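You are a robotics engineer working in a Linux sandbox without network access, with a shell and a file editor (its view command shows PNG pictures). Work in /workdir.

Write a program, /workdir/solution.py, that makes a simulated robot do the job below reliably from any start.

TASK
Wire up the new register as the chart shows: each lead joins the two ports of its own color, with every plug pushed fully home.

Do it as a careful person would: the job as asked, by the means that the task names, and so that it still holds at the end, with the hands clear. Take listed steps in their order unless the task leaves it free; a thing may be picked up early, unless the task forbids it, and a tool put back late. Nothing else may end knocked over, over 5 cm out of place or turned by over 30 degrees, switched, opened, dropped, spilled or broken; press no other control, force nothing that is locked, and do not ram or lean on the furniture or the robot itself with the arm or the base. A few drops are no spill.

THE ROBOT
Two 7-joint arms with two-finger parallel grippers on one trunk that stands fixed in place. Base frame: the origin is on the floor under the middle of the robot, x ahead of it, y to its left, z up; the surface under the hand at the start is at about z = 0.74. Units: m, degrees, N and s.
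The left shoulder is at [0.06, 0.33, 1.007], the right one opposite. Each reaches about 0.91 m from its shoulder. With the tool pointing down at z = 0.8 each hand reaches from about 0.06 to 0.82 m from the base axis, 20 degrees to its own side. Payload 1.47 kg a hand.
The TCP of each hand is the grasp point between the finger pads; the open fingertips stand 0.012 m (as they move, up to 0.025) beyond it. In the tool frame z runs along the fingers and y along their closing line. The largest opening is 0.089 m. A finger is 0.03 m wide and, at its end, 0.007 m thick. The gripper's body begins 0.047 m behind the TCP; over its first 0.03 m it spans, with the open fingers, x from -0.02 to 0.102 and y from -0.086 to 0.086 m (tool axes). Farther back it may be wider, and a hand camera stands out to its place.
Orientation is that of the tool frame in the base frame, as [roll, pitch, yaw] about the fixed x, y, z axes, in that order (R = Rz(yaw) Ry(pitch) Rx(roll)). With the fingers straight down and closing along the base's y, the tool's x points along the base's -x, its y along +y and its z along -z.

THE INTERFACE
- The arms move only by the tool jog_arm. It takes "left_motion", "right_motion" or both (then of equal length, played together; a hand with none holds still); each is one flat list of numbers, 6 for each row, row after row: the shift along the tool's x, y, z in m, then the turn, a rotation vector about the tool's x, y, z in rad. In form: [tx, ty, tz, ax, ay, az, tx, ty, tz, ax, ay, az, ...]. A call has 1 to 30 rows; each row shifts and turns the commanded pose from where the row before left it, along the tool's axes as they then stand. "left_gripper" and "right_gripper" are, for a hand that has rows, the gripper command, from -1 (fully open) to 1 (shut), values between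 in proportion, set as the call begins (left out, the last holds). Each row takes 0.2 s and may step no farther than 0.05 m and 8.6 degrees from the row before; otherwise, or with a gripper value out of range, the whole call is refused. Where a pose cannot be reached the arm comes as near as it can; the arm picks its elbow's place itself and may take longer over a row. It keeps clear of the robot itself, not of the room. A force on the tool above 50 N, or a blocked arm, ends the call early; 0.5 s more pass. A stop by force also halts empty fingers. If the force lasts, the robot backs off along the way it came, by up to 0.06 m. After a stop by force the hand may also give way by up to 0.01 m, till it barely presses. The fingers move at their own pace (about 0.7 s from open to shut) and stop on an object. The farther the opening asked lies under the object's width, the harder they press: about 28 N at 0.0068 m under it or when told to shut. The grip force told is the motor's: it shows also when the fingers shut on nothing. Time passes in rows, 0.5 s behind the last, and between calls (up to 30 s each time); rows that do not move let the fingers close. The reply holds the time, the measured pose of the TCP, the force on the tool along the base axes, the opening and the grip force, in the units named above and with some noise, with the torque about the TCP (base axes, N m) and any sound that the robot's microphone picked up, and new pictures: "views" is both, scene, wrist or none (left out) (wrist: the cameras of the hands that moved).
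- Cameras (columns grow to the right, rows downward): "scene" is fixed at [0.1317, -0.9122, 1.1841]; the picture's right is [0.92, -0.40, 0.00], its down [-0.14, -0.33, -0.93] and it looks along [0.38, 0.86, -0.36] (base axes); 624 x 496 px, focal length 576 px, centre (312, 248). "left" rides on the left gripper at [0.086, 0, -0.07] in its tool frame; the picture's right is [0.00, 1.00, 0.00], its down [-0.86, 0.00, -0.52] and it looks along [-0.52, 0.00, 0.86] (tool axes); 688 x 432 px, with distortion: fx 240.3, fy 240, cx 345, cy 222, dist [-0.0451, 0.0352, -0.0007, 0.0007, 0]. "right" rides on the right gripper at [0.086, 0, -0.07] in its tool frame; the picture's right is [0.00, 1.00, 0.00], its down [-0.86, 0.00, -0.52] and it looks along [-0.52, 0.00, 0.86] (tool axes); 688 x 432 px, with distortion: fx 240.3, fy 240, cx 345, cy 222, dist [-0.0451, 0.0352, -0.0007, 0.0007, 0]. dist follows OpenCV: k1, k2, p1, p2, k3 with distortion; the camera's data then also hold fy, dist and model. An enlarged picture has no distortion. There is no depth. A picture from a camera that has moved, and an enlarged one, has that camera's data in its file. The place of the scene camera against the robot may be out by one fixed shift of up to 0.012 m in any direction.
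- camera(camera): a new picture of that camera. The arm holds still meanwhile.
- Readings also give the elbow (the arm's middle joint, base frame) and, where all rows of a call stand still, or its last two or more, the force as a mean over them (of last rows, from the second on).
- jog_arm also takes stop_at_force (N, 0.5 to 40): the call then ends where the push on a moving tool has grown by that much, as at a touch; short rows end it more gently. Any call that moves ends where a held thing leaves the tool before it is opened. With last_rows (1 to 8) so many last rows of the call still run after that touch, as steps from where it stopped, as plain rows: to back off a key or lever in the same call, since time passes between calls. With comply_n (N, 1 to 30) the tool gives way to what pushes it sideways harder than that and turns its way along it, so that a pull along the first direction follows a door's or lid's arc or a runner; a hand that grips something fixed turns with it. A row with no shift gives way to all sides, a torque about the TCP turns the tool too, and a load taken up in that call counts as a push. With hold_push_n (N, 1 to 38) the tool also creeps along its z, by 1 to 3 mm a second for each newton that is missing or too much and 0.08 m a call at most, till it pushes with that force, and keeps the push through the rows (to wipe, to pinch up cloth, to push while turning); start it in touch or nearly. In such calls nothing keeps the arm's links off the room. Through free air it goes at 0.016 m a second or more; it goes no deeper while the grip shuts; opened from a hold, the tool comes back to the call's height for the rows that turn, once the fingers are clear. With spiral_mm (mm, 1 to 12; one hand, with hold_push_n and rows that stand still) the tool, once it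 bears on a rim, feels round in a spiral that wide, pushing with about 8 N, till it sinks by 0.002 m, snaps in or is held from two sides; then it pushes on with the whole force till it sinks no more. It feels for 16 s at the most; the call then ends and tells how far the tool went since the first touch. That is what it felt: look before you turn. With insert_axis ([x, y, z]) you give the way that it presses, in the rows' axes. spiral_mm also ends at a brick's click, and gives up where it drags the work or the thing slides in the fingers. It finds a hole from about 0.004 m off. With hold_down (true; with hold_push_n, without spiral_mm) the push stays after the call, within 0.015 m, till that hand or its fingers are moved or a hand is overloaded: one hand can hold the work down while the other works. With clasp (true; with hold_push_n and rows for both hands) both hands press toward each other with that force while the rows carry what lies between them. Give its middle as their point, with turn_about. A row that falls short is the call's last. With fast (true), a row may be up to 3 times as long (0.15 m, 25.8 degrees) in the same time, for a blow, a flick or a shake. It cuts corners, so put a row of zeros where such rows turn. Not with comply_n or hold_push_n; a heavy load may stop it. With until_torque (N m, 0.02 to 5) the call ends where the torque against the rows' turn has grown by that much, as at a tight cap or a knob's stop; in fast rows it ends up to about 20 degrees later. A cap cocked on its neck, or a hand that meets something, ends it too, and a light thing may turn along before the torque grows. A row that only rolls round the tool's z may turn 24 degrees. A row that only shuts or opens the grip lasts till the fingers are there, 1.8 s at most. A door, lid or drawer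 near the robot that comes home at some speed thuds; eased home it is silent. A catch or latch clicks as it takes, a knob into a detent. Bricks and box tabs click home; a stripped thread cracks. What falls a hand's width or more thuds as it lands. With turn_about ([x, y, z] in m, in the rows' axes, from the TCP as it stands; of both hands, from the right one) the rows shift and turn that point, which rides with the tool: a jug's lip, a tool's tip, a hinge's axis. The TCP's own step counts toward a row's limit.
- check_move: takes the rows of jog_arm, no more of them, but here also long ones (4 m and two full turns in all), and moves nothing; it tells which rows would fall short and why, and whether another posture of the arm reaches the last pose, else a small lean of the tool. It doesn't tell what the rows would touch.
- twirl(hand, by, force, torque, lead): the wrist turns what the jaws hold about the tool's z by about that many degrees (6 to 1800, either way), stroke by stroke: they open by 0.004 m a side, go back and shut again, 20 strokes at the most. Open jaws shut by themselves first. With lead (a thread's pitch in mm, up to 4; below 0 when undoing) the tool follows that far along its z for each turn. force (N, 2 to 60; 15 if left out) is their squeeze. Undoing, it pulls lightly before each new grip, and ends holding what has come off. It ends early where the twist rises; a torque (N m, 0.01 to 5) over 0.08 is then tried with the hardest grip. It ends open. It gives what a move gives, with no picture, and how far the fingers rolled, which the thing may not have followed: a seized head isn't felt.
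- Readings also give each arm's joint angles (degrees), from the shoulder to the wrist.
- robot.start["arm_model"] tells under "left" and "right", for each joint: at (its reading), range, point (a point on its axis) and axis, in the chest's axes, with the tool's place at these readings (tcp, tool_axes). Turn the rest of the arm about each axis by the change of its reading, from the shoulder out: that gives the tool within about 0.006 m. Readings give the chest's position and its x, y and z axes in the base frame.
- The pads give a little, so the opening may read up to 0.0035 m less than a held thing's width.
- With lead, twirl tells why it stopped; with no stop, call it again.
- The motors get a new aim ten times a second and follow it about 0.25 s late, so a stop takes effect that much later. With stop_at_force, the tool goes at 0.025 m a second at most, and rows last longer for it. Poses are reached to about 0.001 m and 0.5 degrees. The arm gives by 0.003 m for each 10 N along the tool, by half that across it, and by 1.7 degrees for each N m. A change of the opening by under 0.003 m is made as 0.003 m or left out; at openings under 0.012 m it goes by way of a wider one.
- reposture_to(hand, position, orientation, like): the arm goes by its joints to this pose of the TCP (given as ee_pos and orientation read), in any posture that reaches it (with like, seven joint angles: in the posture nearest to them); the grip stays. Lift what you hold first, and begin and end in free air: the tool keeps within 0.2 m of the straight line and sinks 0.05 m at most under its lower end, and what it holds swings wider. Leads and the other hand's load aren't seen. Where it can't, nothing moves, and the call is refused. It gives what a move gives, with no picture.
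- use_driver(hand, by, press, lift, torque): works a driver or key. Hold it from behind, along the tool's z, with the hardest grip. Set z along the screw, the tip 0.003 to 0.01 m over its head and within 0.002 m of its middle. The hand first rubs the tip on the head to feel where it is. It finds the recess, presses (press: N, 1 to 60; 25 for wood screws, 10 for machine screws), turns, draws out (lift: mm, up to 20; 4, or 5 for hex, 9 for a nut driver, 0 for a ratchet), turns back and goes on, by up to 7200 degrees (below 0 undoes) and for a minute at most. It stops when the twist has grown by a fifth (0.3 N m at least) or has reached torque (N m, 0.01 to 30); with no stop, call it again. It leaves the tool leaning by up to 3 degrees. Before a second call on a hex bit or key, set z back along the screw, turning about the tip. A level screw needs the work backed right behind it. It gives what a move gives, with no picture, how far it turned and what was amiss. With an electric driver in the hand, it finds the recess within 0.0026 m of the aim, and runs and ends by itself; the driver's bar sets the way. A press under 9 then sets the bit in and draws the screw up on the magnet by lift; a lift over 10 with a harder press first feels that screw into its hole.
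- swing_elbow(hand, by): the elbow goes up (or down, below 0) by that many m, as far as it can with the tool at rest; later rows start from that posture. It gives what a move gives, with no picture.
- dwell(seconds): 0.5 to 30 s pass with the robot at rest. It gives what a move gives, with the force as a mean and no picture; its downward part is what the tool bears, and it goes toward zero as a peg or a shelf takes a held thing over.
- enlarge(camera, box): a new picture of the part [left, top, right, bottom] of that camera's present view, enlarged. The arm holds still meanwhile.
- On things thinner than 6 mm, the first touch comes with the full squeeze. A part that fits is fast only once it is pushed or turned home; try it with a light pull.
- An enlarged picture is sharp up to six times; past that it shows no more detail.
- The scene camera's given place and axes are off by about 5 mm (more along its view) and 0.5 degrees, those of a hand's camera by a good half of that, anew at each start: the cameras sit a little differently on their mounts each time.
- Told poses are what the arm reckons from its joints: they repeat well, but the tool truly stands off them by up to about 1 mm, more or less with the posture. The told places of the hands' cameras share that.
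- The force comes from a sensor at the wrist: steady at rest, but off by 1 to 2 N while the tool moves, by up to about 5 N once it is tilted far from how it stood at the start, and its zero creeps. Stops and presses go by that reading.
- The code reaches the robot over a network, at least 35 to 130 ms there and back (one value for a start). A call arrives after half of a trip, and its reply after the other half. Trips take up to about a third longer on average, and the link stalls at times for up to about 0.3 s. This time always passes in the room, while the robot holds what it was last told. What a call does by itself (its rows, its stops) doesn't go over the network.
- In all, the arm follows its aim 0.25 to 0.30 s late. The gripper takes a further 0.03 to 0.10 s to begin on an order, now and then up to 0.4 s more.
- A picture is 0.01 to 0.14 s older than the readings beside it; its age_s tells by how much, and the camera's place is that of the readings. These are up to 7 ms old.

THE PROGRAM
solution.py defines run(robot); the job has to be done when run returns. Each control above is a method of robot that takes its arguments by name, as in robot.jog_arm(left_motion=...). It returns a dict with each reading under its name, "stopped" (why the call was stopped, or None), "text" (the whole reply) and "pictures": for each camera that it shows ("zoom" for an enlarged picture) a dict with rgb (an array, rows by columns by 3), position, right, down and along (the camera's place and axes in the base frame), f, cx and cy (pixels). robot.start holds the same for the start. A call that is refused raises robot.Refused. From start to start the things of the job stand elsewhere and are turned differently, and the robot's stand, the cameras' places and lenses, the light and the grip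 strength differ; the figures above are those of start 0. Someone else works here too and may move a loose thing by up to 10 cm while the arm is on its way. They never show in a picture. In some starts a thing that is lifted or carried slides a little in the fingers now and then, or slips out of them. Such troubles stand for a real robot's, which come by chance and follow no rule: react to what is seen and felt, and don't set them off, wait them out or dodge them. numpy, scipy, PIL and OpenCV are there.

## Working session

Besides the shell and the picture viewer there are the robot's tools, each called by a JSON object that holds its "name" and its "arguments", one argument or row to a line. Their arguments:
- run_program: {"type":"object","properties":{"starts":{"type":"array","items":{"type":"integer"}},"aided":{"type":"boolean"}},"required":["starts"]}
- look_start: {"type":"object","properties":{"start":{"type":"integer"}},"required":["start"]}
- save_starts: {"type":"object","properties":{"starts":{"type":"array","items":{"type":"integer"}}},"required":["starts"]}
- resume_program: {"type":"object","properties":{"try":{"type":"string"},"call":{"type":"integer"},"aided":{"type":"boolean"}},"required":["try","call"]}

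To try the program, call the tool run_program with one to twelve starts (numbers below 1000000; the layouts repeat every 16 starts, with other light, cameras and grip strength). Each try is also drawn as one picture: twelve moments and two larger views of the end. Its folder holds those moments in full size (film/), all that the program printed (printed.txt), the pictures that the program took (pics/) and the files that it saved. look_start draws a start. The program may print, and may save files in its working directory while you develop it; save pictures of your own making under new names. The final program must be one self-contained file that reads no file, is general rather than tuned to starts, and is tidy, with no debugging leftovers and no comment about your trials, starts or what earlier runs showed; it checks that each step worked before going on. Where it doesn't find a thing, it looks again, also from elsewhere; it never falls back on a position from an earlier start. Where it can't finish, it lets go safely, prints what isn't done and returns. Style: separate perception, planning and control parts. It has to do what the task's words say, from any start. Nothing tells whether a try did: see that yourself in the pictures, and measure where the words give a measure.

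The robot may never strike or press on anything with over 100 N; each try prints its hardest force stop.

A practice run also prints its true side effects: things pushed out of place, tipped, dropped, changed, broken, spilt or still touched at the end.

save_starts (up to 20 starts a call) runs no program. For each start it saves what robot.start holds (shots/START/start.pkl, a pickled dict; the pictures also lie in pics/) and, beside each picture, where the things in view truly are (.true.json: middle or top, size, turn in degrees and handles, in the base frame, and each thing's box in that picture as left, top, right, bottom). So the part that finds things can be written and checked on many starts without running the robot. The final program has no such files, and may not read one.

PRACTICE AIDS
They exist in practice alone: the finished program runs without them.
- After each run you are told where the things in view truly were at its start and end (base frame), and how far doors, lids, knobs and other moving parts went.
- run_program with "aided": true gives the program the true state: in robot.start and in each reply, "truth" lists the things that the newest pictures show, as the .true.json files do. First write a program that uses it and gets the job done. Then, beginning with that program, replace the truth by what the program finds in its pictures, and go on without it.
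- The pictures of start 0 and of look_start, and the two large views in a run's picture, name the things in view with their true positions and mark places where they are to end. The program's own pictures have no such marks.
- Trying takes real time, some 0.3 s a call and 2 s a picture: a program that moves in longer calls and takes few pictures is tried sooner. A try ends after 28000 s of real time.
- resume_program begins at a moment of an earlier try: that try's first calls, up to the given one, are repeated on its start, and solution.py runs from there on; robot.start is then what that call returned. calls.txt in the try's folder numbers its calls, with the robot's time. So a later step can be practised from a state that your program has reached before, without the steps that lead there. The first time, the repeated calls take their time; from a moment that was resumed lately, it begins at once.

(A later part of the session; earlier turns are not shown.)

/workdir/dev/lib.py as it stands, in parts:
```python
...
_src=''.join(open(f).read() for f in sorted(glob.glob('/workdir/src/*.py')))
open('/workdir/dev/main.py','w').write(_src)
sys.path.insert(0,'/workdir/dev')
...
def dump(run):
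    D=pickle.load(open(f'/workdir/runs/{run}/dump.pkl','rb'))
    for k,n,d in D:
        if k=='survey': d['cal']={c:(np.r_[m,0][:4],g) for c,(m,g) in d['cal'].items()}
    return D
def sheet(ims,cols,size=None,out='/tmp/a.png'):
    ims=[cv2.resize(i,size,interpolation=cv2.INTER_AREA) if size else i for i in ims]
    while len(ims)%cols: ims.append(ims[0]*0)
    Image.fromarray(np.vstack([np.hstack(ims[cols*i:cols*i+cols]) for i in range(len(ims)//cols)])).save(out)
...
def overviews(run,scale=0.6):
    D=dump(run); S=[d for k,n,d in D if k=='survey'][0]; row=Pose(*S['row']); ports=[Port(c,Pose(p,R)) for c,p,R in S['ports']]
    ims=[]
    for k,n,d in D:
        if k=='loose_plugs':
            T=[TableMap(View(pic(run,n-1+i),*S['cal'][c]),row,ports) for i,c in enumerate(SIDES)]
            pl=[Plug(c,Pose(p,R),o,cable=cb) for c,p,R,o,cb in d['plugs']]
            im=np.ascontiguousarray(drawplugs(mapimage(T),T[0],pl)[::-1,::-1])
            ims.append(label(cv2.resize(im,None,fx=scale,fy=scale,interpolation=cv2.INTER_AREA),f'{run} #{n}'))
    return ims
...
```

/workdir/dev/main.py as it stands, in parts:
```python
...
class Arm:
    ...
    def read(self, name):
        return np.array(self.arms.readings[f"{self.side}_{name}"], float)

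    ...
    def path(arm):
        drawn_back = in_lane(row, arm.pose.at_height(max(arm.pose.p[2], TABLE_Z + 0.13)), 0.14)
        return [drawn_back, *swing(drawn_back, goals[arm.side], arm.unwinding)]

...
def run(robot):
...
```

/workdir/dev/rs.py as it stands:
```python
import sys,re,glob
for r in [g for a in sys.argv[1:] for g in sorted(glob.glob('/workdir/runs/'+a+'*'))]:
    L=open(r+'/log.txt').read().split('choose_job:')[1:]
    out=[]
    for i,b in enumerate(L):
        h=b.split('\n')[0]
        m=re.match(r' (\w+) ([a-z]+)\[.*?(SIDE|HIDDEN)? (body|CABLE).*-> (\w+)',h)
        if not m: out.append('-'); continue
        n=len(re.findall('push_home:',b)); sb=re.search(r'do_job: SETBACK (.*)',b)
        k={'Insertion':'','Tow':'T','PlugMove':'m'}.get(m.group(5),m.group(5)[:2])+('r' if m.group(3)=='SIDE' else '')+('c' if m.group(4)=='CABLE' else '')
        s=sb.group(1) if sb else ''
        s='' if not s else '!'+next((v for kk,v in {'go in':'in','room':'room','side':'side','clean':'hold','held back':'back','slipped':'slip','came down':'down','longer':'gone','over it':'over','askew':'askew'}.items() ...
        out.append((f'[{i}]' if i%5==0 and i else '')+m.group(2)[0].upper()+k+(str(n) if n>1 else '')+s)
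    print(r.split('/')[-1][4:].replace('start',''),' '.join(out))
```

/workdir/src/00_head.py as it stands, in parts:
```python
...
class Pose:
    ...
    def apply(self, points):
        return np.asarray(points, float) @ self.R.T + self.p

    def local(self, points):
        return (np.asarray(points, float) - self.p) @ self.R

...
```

{"name": "run_program", "arguments": {
  "starts": [48,49,51,52,53,55,56,57,59,60,61,63],
  "aided": true
}}

```text
start 48: the program ran to its end; ended at 835 s after 463 calls; force stops 0; side effects: none; picture: runs/030_start48/film.png
truly, at the start (base frame, m): white lead middle [0.402, 0.199, 0.743]; white plug middle [0.426, 0.032, 0.746], turned -166.0 degrees; white plug middle [0.451, 0.094, 0.746], turned -166.0 degrees; blue lead middle [0.531, -0.299, 0.743]; blue plug middle [0.492, -0.135, 0.745], turned 8.0 degrees; blue plug middle [0.537, -0.184, 0.745], turned 8.0 degrees; red lead middle [0.327, 0.037, 0.743]; red plug middle [0.344, -0.131, 0.745], turned -168.0 degrees; red plug middle [0.371, -0.07, 0.745], turned -168.0 degrees; green lead middle [0.405, -0.393, 0.743]; green plug middle [0.425, -0.226, 0.745], turned -13.0 degrees; green plug middle [0.45, -0.287, 0.745], turned -13.0 degrees; orange lead middle [0.493, 0.157, 0.743]; orange plug middle [0.526, -0.011, 0.747], turned -163.0 degrees; orange plug middle [0.548, 0.052, 0.747], turned -163.0 degrees; yellow lead middle [0.351, -0.403, 0.744]
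truly, at the end (base frame, m): white lead middle [0.472, 0.174, 0.755]; white plug middle [0.584, 0.01, 0.776], turned -90.0 degrees; white plug middle [0.584, 0.325, 0.776], turned -90.0 degrees; blue lead middle [0.463, 0.084, 0.757]; blue plug middle [0.583, 0.234, 0.776], turned -89.0 degrees; blue plug middle [0.583, -0.034, 0.776], turned -90.0 degrees; red lead middle [0.453, 0.039, 0.755]; red plug middle [0.583, -0.078, 0.775], turned -90.0 degrees; red plug middle [0.583, 0.118, 0.775], turned -89.0 degrees; green lead middle [0.509, -0.27, 0.755]; green plug middle [0.583, -0.123, 0.776], turned -88.0 degrees; green plug middle [0.583, -0.305, 0.775], turned -90.0 degrees; orange lead middle [0.457, -0.279, 0.754]; orange plug middle [0.585, -0.415, 0.776], turned -90.0 degrees; orange plug middle [0.585, -0.166, 0.776], turned -90.0 degrees; yellow lead middle [0.499, -0.355, 0.759]
orange lead: the fingers did not get a clean hold; looking again.
yellow lead: the fingers did not get a clean hold; looking again.
All leads are plugged in.
clock 835.2 calls 463

start 49: the program ran to its end; ended at 1052 s after 759 calls; force stops 0; side effects: none; picture: runs/030_start49/film.png
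truly, at the start (base frame, m): white lead middle [0.457, 0.227, 0.743]; white plug middle [0.429, 0.061, 0.746], turned 177.0 degrees; white plug middle [0.471, 0.112, 0.746], turned 177.0 degrees; blue lead middle [0.455, -0.395, 0.743]; blue plug middle [0.541, -0.253, 0.745], turned -37.0 degrees; blue plug middle [0.542, -0.316, 0.745], turned -38.0 degrees; red lead middle [0.363, 0.145, 0.743]; red plug middle [0.334, -0.021, 0.745], turned 176.0 degrees; red plug middle [0.377, 0.03, 0.745], turned 176.0 degrees; green lead middle [0.538, -0.255, 0.745]; green plug middle [0.478, -0.102, 0.745], turned 21.0 degrees; green plug middle [0.534, -0.138, 0.745], turned 21.0 degrees; orange lead middle [0.52, 0.154, 0.743]; orange plug middle [0.509, -0.016, 0.747], turned -178.0 degrees; orange plug middle [0.546, 0.039, 0.747], turned -178.0 degrees; yellow lead middle [0.373, -0.365, 0.744]
truly, at the end (base frame, m): white lead middle [0.43, 0.259, 0.749]; white plug middle [0.465, 0.06, 0.746], turned -163.0 degrees; white plug middle [0.584, 0.325, 0.776], turned -90.0 degrees; blue lead middle [0.426, 0.08, 0.756]; blue plug middle [0.583, 0.234, 0.776], turned -89.0 degrees; blue plug middle [0.403, 0.052, 0.753], turned -2.0 degrees; red lead middle [0.416, 0.149, 0.75]; red plug middle [0.323, -0.02, 0.745], turned 163.0 degrees; red plug middle [0.583, 0.118, 0.776], turned -90.0 degrees; green lead middle [0.44, -0.016, 0.753]; green plug middle [0.583, -0.121, 0.775], turned -94.0 degrees; green plug middle [0.516, -0.005, 0.746], turned -76.0 degrees; orange lead middle [0.528, 0.153, 0.743]; orange plug middle [0.554, -0.013, 0.747], turned -165.0 degrees; orange plug middle [0.552, 0.04, 0.747], turned -172.0 degrees; yellow lead middle [0.512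, -0.317, 0.761]
blue lead: it slipped out of the fingers; looking again.
blue lead: the plug did not go in; looking again.
blue lead: the plug did not go in; looking again.
blue lead: the plug did not go in; looking again.
blue lead: the plug did not go in; looking again.
blue lead: it is no longer where it lay; looking again.
blue lead: the fingers did not get a clean hold; looking again.
Not done: the red, green, blue, orange, yellow, white lead(s).
clock 1051.9 calls 759

start 51: the program ran to its end; ended at 784 s after 424 calls; force stops 0; side effects: none; picture: runs/030_start51/film.png
truly, at the start (base frame, m): white lead middle [0.584, 0.041, 0.743]; white plug middle [0.507, -0.111, 0.746], turned 164.0 degrees; white plug middle [0.553, -0.065, 0.747], turned 150.0 degrees; blue lead middle [0.634, -0.375, 0.743]; blue plug middle [0.579, -0.218, 0.745], turned 20.0 degrees; blue plug middle [0.634, -0.256, 0.745], turned 20.0 degrees; red lead middle [0.41, 0.041, 0.742]; red plug middle [0.437, -0.125, 0.745], turned -165.0 degrees; red plug middle [0.461, -0.063, 0.745], turned -165.0 degrees; green lead middle [0.515, -0.47, 0.743]; green plug middle [0.51, -0.302, 0.745], turned -4.0 degrees; green plug middle [0.545, -0.358, 0.745], turned -4.0 degrees; orange lead middle [0.562, 0.092, 0.745]; orange plug middle [0.62, -0.065, 0.747], turned -150.0 degrees; orange plug middle [0.632, -0.006, 0.747], turned -157.0 degrees; yellow lead middle [0.451, -0.43, 0.743]
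truly, at the end (base frame, m): white lead middle [0.616, 0.067, 0.759]; white plug middle [0.684, -0.09, 0.776], turned 60.0 degrees; white plug middle [0.683, 0.225, 0.776], turned -90.0 degrees; blue lead middle [0.568, -0.027, 0.757]; blue plug middle [0.683, 0.134, 0.776], turned -88.0 degrees; blue plug middle [0.683, -0.135, 0.775], turned -88.0 degrees; red lead middle [0.557, -0.048, 0.757]; red plug middle [0.683, -0.178, 0.776], turned -90.0 degrees; red plug middle [0.683, 0.018, 0.776], turned -90.0 degrees; green lead middle [0.543, -0.46, 0.749]; green plug middle [0.51, -0.299, 0.745], turned -12.0 degrees; green plug middle [0.683, -0.405, 0.776], turned -90.0 degrees; orange lead middle [0.555, -0.386, 0.757]; orange plug middle [0.685, -0.515, 0.776], turned -91.0 degrees; orange plug middle [0.685, -0.266, 0.776], turned -90.0 degrees; yellow lead middle [0.497, -0.521, 0.749]
orange lead: it was held back on the way; looking again.
orange lead: a finger came down on something; looking again.
orange lead: the fingers did not get a clean hold; looking again.
Not done: the green, yellow lead(s).
clock 784.1 calls 424

start 52: the program ran to its end; ended at 773 s after 431 calls; force stops 0; side effects: none; picture: runs/030_start52/film.png
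truly, at the start (base frame, m): white lead middle [0.348, 0.159, 0.753]; white plug middle [0.43, 0.02, 0.746], turned -85.0 degrees; white plug middle [0.429, 0.075, 0.746], turned 102.0 degrees; blue lead middle [0.458, -0.337, 0.743]; blue plug middle [0.496, -0.173, 0.745], turned -18.0 degrees; blue plug middle [0.515, -0.236, 0.745], turned -20.0 degrees; red lead middle [0.269, 0.195, 0.724]; red plug middle [0.346, 0.033, 0.745], turned -155.0 degrees; red plug middle [0.334, 0.138, 0.746], turned -162.0 degrees; green lead middle [0.401, -0.342, 0.743]; green plug middle [0.372, -0.176, 0.745], turned 4.0 degrees; green plug middle [0.415, -0.227, 0.745], turned 3.0 degrees; orange lead middle [0.48, 0.094, 0.743]; orange plug middle [0.501, -0.076, 0.747], turned -167.0 degrees; orange plug middle [0.527, -0.014, 0.747], turned -167.0 degrees; yellow lead middle [0.282, -0.411, 0.736]
truly, at the end (base frame, m): white lead middle [0.468, 0.165, 0.764]; white plug middle [0.584, 0.01, 0.776], turned -90.0 degrees; white plug middle [0.584, 0.325, 0.776], turned -69.0 degrees; blue lead middle [0.463, 0.083, 0.762]; blue plug middle [0.583, 0.234, 0.776], turned -89.0 degrees; blue plug middle [0.583, -0.034, 0.775], turned -91.0 degrees; red lead middle [0.473, 0.043, 0.773]; red plug middle [0.583, -0.078, 0.776], turned -91.0 degrees; red plug middle [0.583, 0.118, 0.776], turned -91.0 degrees; green lead middle [0.47, -0.237, 0.759]; green plug middle [0.583, -0.123, 0.776], turned -89.0 degrees; green plug middle [0.583, -0.305, 0.776], turned -90.0 degrees; orange lead middle [0.459, -0.292, 0.754]; orange plug middle [0.585, -0.167, 0.776], turned 91.0 degrees; orange plug middle [0.585, -0.415, 0.776], turned -90.0 degrees; yellow lead middle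 [0.47, -0.374, 0.758]
All leads are plugged in.
clock 773.1 calls 431

start 53: the program ran to its end; ended at 1013 s after 626 calls; force stops 0; side effects: none; picture: runs/030_start53/film.png
truly, at the start (base frame, m): white lead middle [0.455, 0.025, 0.743]; white plug middle [0.441, -0.137, 0.746], turned 171.0 degrees; white plug middle [0.488, -0.09, 0.746], turned 171.0 degrees; blue lead middle [0.519, -0.348, 0.743]; blue plug middle [0.5, -0.18, 0.745], turned 1.0 degrees; blue plug middle [0.54, -0.234, 0.745], turned 1.0 degrees; red lead middle [0.334, 0.128, 0.743]; red plug middle [0.352, -0.04, 0.745], turned -168.0 degrees; red plug middle [0.379, 0.021, 0.745], turned -168.0 degrees; green lead middle [0.425, -0.34, 0.743]; green plug middle [0.39, -0.175, 0.745], turned 6.0 degrees; green plug middle [0.434, -0.224, 0.745], turned 6.0 degrees; orange lead middle [0.553, 0.16, 0.743]; orange plug middle [0.501, 0.005, 0.747], turned 155.0 degrees; orange plug middle [0.559, 0.037, 0.747], turned 155.0 degrees; yellow lead middle [0.373, -0.362, 0.743]
truly, at the end (base frame, m): white lead middle [0.471, 0.159, 0.755]; white plug middle [0.584, 0.01, 0.776], turned -90.0 degrees; white plug middle [0.583, 0.324, 0.775], turned -89.0 degrees; blue lead middle [0.466, 0.103, 0.756]; blue plug middle [0.583, 0.235, 0.776], turned -90.0 degrees; blue plug middle [0.583, -0.033, 0.776], turned -92.0 degrees; red lead middle [0.454, 0.04, 0.754]; red plug middle [0.583, -0.078, 0.776], turned -90.0 degrees; red plug middle [0.583, 0.118, 0.776], turned -90.0 degrees; green lead middle [0.46, -0.21, 0.755]; green plug middle [0.583, -0.122, 0.776], turned -90.0 degrees; green plug middle [0.442, -0.168, 0.754], turned 62.0 degrees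; orange lead middle [0.456, -0.291, 0.752]; orange plug middle [0.585, -0.415, 0.776], turned -91.0 degrees; orange plug middle [0.585, -0.166, 0.776], turned -90.0 degrees; yellow lead middle [0.469, -0.372, 0.756]
blue lead: the plug did not go in; looking again.
blue lead: a finger came down on something; looking again.
green lead: the plug lies on its side; looking again.
Not done: the green lead(s).
clock 1013.0 calls 626

start 55: the program ran to its end; ended at 782 s after 432 calls; force stops 0; side effects: none; picture: runs/030_start55/film.png
truly, at the start (base frame, m): white lead middle [0.355, 0.015, 0.743]; white plug middle [0.375, -0.151, 0.746], turned -170.0 degrees; white plug middle [0.401, -0.094, 0.746], turned -166.0 degrees; blue lead middle [0.549, -0.261, 0.743]; blue plug middle [0.463, -0.123, 0.745], turned 36.0 degrees; blue plug middle [0.527, -0.144, 0.745], turned 36.0 degrees; red lead middle [0.285, 0.119, 0.736]; red plug middle [0.336, -0.04, 0.745], turned -158.0 degrees; red plug middle [0.352, 0.024, 0.746], turned -155.0 degrees; green lead middle [0.47, -0.387, 0.743]; green plug middle [0.39, -0.239, 0.745], turned 23.0 degrees; green plug middle [0.447, -0.274, 0.745], turned 23.0 degrees; orange lead middle [0.542, 0.1, 0.743]; orange plug middle [0.513, -0.068, 0.747], turned 176.0 degrees; orange plug middle [0.556, -0.017, 0.747], turned 176.0 degrees; yellow lead middle [0.365, -0.457, 0.743]
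truly, at the end (base frame, m): white lead middle [0.469, 0.12, 0.758]; white plug middle [0.584, -0.04, 0.776], turned -90.0 degrees; white plug middle [0.583, 0.274, 0.775], turned -88.0 degrees; blue lead middle [0.462, 0.037, 0.757]; blue plug middle [0.583, 0.184, 0.776], turned -88.0 degrees; blue plug middle [0.583, -0.084, 0.776], turned -90.0 degrees; red lead middle [0.461, 0.008, 0.758]; red plug middle [0.583, -0.128, 0.776], turned -90.0 degrees; red plug middle [0.583, 0.068, 0.775], turned -90.0 degrees; green lead middle [0.452, -0.285, 0.754]; green plug middle [0.583, -0.172, 0.775], turned -90.0 degrees; green plug middle [0.583, -0.355, 0.775], turned -90.0 degrees; orange lead middle [0.456, -0.333, 0.755]; orange plug middle [0.585, -0.465, 0.776], turned -90.0 degrees; orange plug middle [0.585, -0.216, 0.776], turned -90.0 degrees; yellow lead middle [0.47, -0.423, 0.757]
orange lead: the fingers did not get a clean hold; looking again.
All leads are plugged in.
clock 781.3 calls 432

start 56: the program ran to its end; ended at 962 s after 605 calls; force stops 0; side effects: none; picture: runs/030_start56/film.png
truly, at the start (base frame, m): white lead middle [0.457, 0.093, 0.743]; white plug middle [0.389, -0.061, 0.746], turned 162.0 degrees; white plug middle [0.442, -0.022, 0.746], turned 162.0 degrees; blue lead middle [0.504, -0.37, 0.743]; blue plug middle [0.486, -0.203, 0.745], turned 0.0 degrees; blue plug middle [0.525, -0.256, 0.745], turned 0.0 degrees; red lead middle [0.345, 0.127, 0.743]; red plug middle [0.343, -0.042, 0.745], turned -175.0 degrees; red plug middle [0.377, 0.015, 0.745], turned -175.0 degrees; green lead middle [0.478, -0.247, 0.743]; green plug middle [0.488, -0.081, 0.745], turned -4.0 degrees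; green plug middle [0.524, -0.138, 0.745], turned -4.0 degrees; orange lead middle [0.54, 0.17, 0.743]; orange plug middle [0.502, 0.003, 0.747], turned 173.0 degrees; orange plug middle [0.547, 0.052, 0.747], turned 173.0 degrees; yellow lead middle [0.326, -0.334, 0.743]
truly, at the end (base frame, m): white lead middle [0.488, 0.172, 0.762]; white plug middle [0.584, 0.01, 0.776], turned -90.0 degrees; white plug middle [0.584, 0.325, 0.776], turned -89.0 degrees; blue lead middle [0.472, 0.059, 0.761]; blue plug middle [0.583, 0.234, 0.776], turned -86.0 degrees; blue plug middle [0.582, -0.034, 0.775], turned -90.0 degrees; red lead middle [0.451, 0.027, 0.756]; red plug middle [0.583, -0.078, 0.776], turned -90.0 degrees; red plug middle [0.583, 0.118, 0.776], turned -90.0 degrees; green lead middle [0.451, -0.229, 0.754]; green plug middle [0.583, -0.122, 0.776], turned -90.0 degrees; green plug middle [0.583, -0.305, 0.776], turned -90.0 degrees; orange lead middle [0.456, -0.28, 0.755]; orange plug middle [0.585, -0.415, 0.776], turned -91.0 degrees; orange plug middle [0.585, -0.166, 0.776], turned -89.0 degrees; yellow lead middle [0.47, -0.372, 0.757]
orange lead: it was held back on the way; looking again.
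orange lead: a finger came down on something; looking again.
orange lead: the plug did not go in; looking again.
All leads are plugged in.
clock 962.4 calls 605

start 57: the program ran to its end; ended at 973 s after 573 calls; force stops 0; side effects: none; picture: runs/030_start57/film.png
truly, at the start (base frame, m): white lead middle [0.448, 0.19, 0.744]; white plug middle [0.433, 0.023, 0.746], turned -175.0 degrees; white plug middle [0.472, 0.077, 0.747], turned 178.0 degrees; blue lead middle [0.478, -0.266, 0.743]; blue plug middle [0.486, -0.097, 0.745], turned -23.0 degrees; blue plug middle [0.501, -0.162, 0.745], turned -23.0 degrees; red lead middle [0.358, 0.135, 0.743]; red plug middle [0.341, -0.033, 0.745], turned 180.0 degrees; red plug middle [0.38, 0.021, 0.745], turned 180.0 degrees; green lead middle [0.433, -0.304, 0.743]; green plug middle [0.414, -0.136, 0.745], turned 1.0 degrees; green plug middle [0.454, -0.19, 0.745], turned 1.0 degrees; orange lead middle [0.488, 0.155, 0.743]; orange plug middle [0.531, -0.008, 0.747], turned -161.0 degrees; orange plug middle [0.548, 0.051, 0.747], turned -159.0 degrees; yellow lead middle [0.323, -0.327, 0.743]
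truly, at the end (base frame, m): white lead middle [0.472, 0.175, 0.754]; white plug middle [0.584, 0.01, 0.776], turned -90.0 degrees; white plug middle [0.584, 0.325, 0.776], turned -90.0 degrees; blue lead middle [0.463, 0.08, 0.76]; blue plug middle [0.583, 0.234, 0.776], turned -87.0 degrees; blue plug middle [0.583, -0.034, 0.776], turned -91.0 degrees; red lead middle [0.453, 0.038, 0.756]; red plug middle [0.583, -0.078, 0.776], turned -90.0 degrees; red plug middle [0.583, 0.118, 0.776], turned -90.0 degrees; green lead middle [0.452, -0.234, 0.755]; green plug middle [0.583, -0.122, 0.776], turned -90.0 degrees; green plug middle [0.583, -0.305, 0.776], turned -90.0 degrees; orange lead middle [0.456, -0.283, 0.755]; orange plug middle [0.585, -0.415, 0.776], turned -91.0 degrees; orange plug middle [0.585, -0.166, 0.776], turned -90.0 degrees; yellow lead middle [0.47, -0.373, 0.758]
orange lead: the plug did not go in; looking again.
white lead: it was held back on the way; looking again.
All leads are plugged in.
clock 972.5 calls 573

start 59: the program ran to its end; ended at 849 s after 464 calls; force stops 0; side effects: none; picture: runs/030_start59/film.png
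truly, at the start (base frame, m): white lead middle [0.375, 0.254, 0.743]; white plug middle [0.372, 0.085, 0.746], turned -175.0 degrees; white plug middle [0.406, 0.142, 0.746], turned -175.0 degrees; blue lead middle [0.479, -0.367, 0.743]; blue plug middle [0.458, -0.201, 0.745], turned 1.0 degrees; blue plug middle [0.498, -0.251, 0.745], turned 1.0 degrees; red lead middle [0.312, 0.075, 0.743]; red plug middle [0.283, -0.091, 0.745], turned 176.0 degrees; red plug middle [0.326, -0.04, 0.745], turned 176.0 degrees; green lead middle [0.455, -0.233, 0.743]; green plug middle [0.436, -0.065, 0.745], turned 1.0 degrees; green plug middle [0.476, -0.119, 0.745], turned 1.0 degrees; orange lead middle [0.468, 0.203, 0.743]; orange plug middle [0.456, 0.033, 0.747], turned -178.0 degrees; orange plug middle [0.493, 0.088, 0.747], turned -178.0 degrees; yellow lead middle [0.313, -0.335, 0.743]
truly, at the end (base frame, m): white lead middle [0.421, 0.223, 0.756]; white plug middle [0.534, 0.06, 0.776], turned -90.0 degrees; white plug middle [0.534, 0.375, 0.776], turned -90.0 degrees; blue lead middle [0.451, 0.088, 0.761]; blue plug middle [0.532, 0.283, 0.776], turned -84.0 degrees; blue plug middle [0.531, 0.016, 0.776], turned -90.0 degrees; red lead middle [0.35, 0.116, 0.748]; red plug middle [0.284, -0.089, 0.745], turned 167.0 degrees; red plug middle [0.533, 0.168, 0.776], turned -90.0 degrees; green lead middle [0.403, -0.199, 0.75]; green plug middle [0.486, -0.034, 0.745], turned -35.0 degrees; green plug middle [0.533, -0.255, 0.776], turned -91.0 degrees; orange lead middle [0.423, -0.238, 0.78]; orange plug middle [0.535, -0.116, 0.776], turned 90.0 degrees; yellow lead middle [0.351, -0.386, 0.749]; yellow plug middle [0.306, -0.166, 0.747], turned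 -3.0 degrees
orange lead: a finger came down on something; looking again.
orange lead: it was held back on the way; looking again.
orange lead: it was held back on the way; looking again.
orange lead: it was held back on the way; looking again.
orange lead: the plug lies on its side; looking again.
Not done: the red, green, yellow lead(s).
clock 848.8 calls 464

start 60: the program ran to its end; ended at 887 s after 571 calls; force stops 0; side effects: none; picture: runs/030_start60/film.png
truly, at the start (base frame, m): white lead middle [0.35, 0.121, 0.743]; white plug middle [0.34, -0.048, 0.746], turned -177.0 degrees; white plug middle [0.376, 0.008, 0.746], turned -177.0 degrees; blue lead middle [0.412, -0.325, 0.744]; blue plug middle [0.454, -0.159, 0.745], turned -24.0 degrees; blue plug middle [0.47, -0.231, 0.745], turned -8.0 degrees; red lead middle [0.291, 0.16, 0.743]; red plug middle [0.275, -0.008, 0.745], turned -179.0 degrees; red plug middle [0.314, 0.046, 0.745], turned -179.0 degrees; green lead middle [0.386, -0.34, 0.744]; green plug middle [0.367, -0.172, 0.745], turned -2.0 degrees; green plug middle [0.404, -0.227, 0.746], turned -2.0 degrees; orange lead middle [0.494, 0.134, 0.743]; orange plug middle [0.446, -0.027, 0.747], turned 163.0 degrees; orange plug middle [0.499, 0.014, 0.747], turned 163.0 degrees; yellow lead middle [0.254, -0.307, 0.742]
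truly, at the end (base frame, m): white lead middle [0.42, 0.175, 0.756]; white plug middle [0.534, 0.01, 0.776], turned -90.0 degrees; white plug middle [0.534, 0.325, 0.776], turned -90.0 degrees; blue lead middle [0.414, 0.086, 0.755]; blue plug middle [0.533, 0.235, 0.776], turned -90.0 degrees; blue plug middle [0.533, -0.034, 0.776], turned -90.0 degrees; red lead middle [0.339, -0.075, 0.746]; red plug middle [0.533, -0.078, 0.775], turned -90.0 degrees; red plug middle [0.306, 0.082, 0.745], turned -7.0 degrees; green lead middle [0.388, -0.086, 0.749]; green plug middle [0.533, -0.121, 0.776], turned -94.0 degrees; green plug middle [0.51, -0.115, 0.745], turned -99.0 degrees; orange lead middle [0.406, -0.286, 0.754]; orange plug middle [0.535, -0.415, 0.776], turned -90.0 degrees; orange plug middle [0.535, -0.166, 0.776], turned -90.0 degrees; yellow lead middle [0.343, -0.452, 0.749]
blue lead: a finger came down on something; looking again.
orange lead: a finger came down on something; looking again.
orange lead: the fingers did not get a clean hold; looking again.
orange lead: the plug did not go in; looking again.
green lead: it was held back on the way; looking again.
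Not done: the red, green, yellow lead(s).
clock 886.7 calls 571

start 61: the program ran to its end; ended at 663 s after 355 calls; force stops 0; side effects: none; picture: runs/030_start61/film.png
truly, at the start (base frame, m): white lead middle [0.395, 0.21, 0.743]; white plug middle [0.351, 0.047, 0.746], turned 171.0 degrees; white plug middle [0.398, 0.094, 0.746], turned 171.0 degrees; blue lead middle [0.41, -0.247, 0.744]; blue plug middle [0.477, -0.094, 0.746], turned -31.0 degrees; blue plug middle [0.489, -0.159, 0.746], turned -30.0 degrees; red lead middle [0.327, 0.306, 0.743]; red plug middle [0.31, 0.138, 0.745], turned 180.0 degrees; red plug middle [0.349, 0.192, 0.745], turned 180.0 degrees; green lead middle [0.426, -0.174, 0.743]; green plug middle [0.351, -0.024, 0.745], turned 21.0 degrees; green plug middle [0.407, -0.059, 0.745], turned 22.0 degrees; orange lead middle [0.437, 0.188, 0.743]; orange plug middle [0.429, 0.02, 0.747], turned -156.0 degrees; orange plug middle [0.443, 0.085, 0.747], turned -156.0 degrees; yellow lead middle [0.262, -0.241, 0.743]
truly, at the end (base frame, m): white lead middle [0.382, 0.282, 0.749]; white plug middle [0.355, 0.046, 0.746], turned 175.0 degrees; white plug middle [0.534, 0.425, 0.776], turned -90.0 degrees; blue lead middle [0.361, -0.16, 0.747]; blue plug middle [0.517, -0.162, 0.746], turned -66.0 degrees; blue plug middle [0.463, -0.205, 0.748], turned -126.0 degrees; red lead middle [0.369, -0.041, 0.75]; red plug middle [0.533, 0.022, 0.776], turned -90.0 degrees; red plug middle [0.344, 0.09, 0.745], turned -7.0 degrees; green lead middle [0.414, -0.197, 0.749]; green plug middle [0.343, -0.028, 0.745], turned 20.0 degrees; green plug middle [0.533, -0.205, 0.776], turned -90.0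 degrees; orange lead middle [0.414, -0.196, 0.769]; orange plug middle [0.535, -0.066, 0.776], turned 90.0 degrees; orange plug middle [0.535, -0.315, 0.776], turned -90.0 degrees; yellow lead middle [0.354, -0.303, 0.749]
blue lead: there is no room for the fingers; looking again.
blue lead: a finger came down on something; looking again.
orange lead: the plug lies on its side; looking again.
blue lead: there is no room for the fingers; looking again.
blue lead: a finger came down on something; looking again.
Not done: the red, green, blue, yellow, white lead(s).
clock 663.4 calls 355

start 63: the program ran to its end; ended at 781 s after 428 calls; force stops 0; side effects: none; picture: runs/030_start63/film.png
truly, at the start (base frame, m): white lead middle [0.419, 0.14, 0.743]; white plug middle [0.442, -0.027, 0.746], turned -166.0 degrees; white plug middle [0.467, 0.035, 0.746], turned -166.0 degrees; blue lead middle [0.519, -0.421, 0.743]; blue plug middle [0.504, -0.253, 0.745], turned -1.0 degrees; blue plug middle [0.542, -0.308, 0.745], turned -1.0 degrees; red lead middle [0.346, 0.054, 0.743]; red plug middle [0.332, -0.114, 0.745], turned -179.0 degrees; red plug middle [0.37, -0.059, 0.745], turned -179.0 degrees; green lead middle [0.415, -0.338, 0.743]; green plug middle [0.398, -0.17, 0.745], turned -12.0 degrees; green plug middle [0.425, -0.23, 0.745], turned -12.0 degrees; orange lead middle [0.534, 0.018, 0.743]; orange plug middle [0.525, -0.152, 0.747], turned -177.0 degrees; orange plug middle [0.562, -0.096, 0.747], turned -177.0 degrees; yellow lead middle [0.371, -0.399, 0.743]
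truly, at the end (base frame, m): white lead middle [0.472, 0.123, 0.755]; white plug middle [0.584, -0.04, 0.776], turned -90.0 degrees; white plug middle [0.584, 0.275, 0.776], turned -89.0 degrees; blue lead middle [0.461, 0.04, 0.76]; blue plug middle [0.583, 0.184, 0.776], turned -88.0 degrees; blue plug middle [0.583, -0.084, 0.776], turned -90.0 degrees; red lead middle [0.454, -0.01, 0.753]; red plug middle [0.583, -0.128, 0.776], turned -90.0 degrees; red plug middle [0.583, 0.068, 0.776], turned -90.0 degrees; green lead middle [0.456, -0.293, 0.754]; green plug middle [0.583, -0.172, 0.775], turned -90.0 degrees; green plug middle [0.583, -0.355, 0.776], turned -90.0 degrees; orange lead middle [0.468, -0.339, 0.765]; orange plug middle [0.585, -0.465, 0.776], turned -91.0 degrees; orange plug middle [0.585, -0.216, 0.776], turned 90.0 degrees; yellow lead middle [0.469, -0.423, 0.76]
All leads are plugged in.
clock 780.4 calls 428
```

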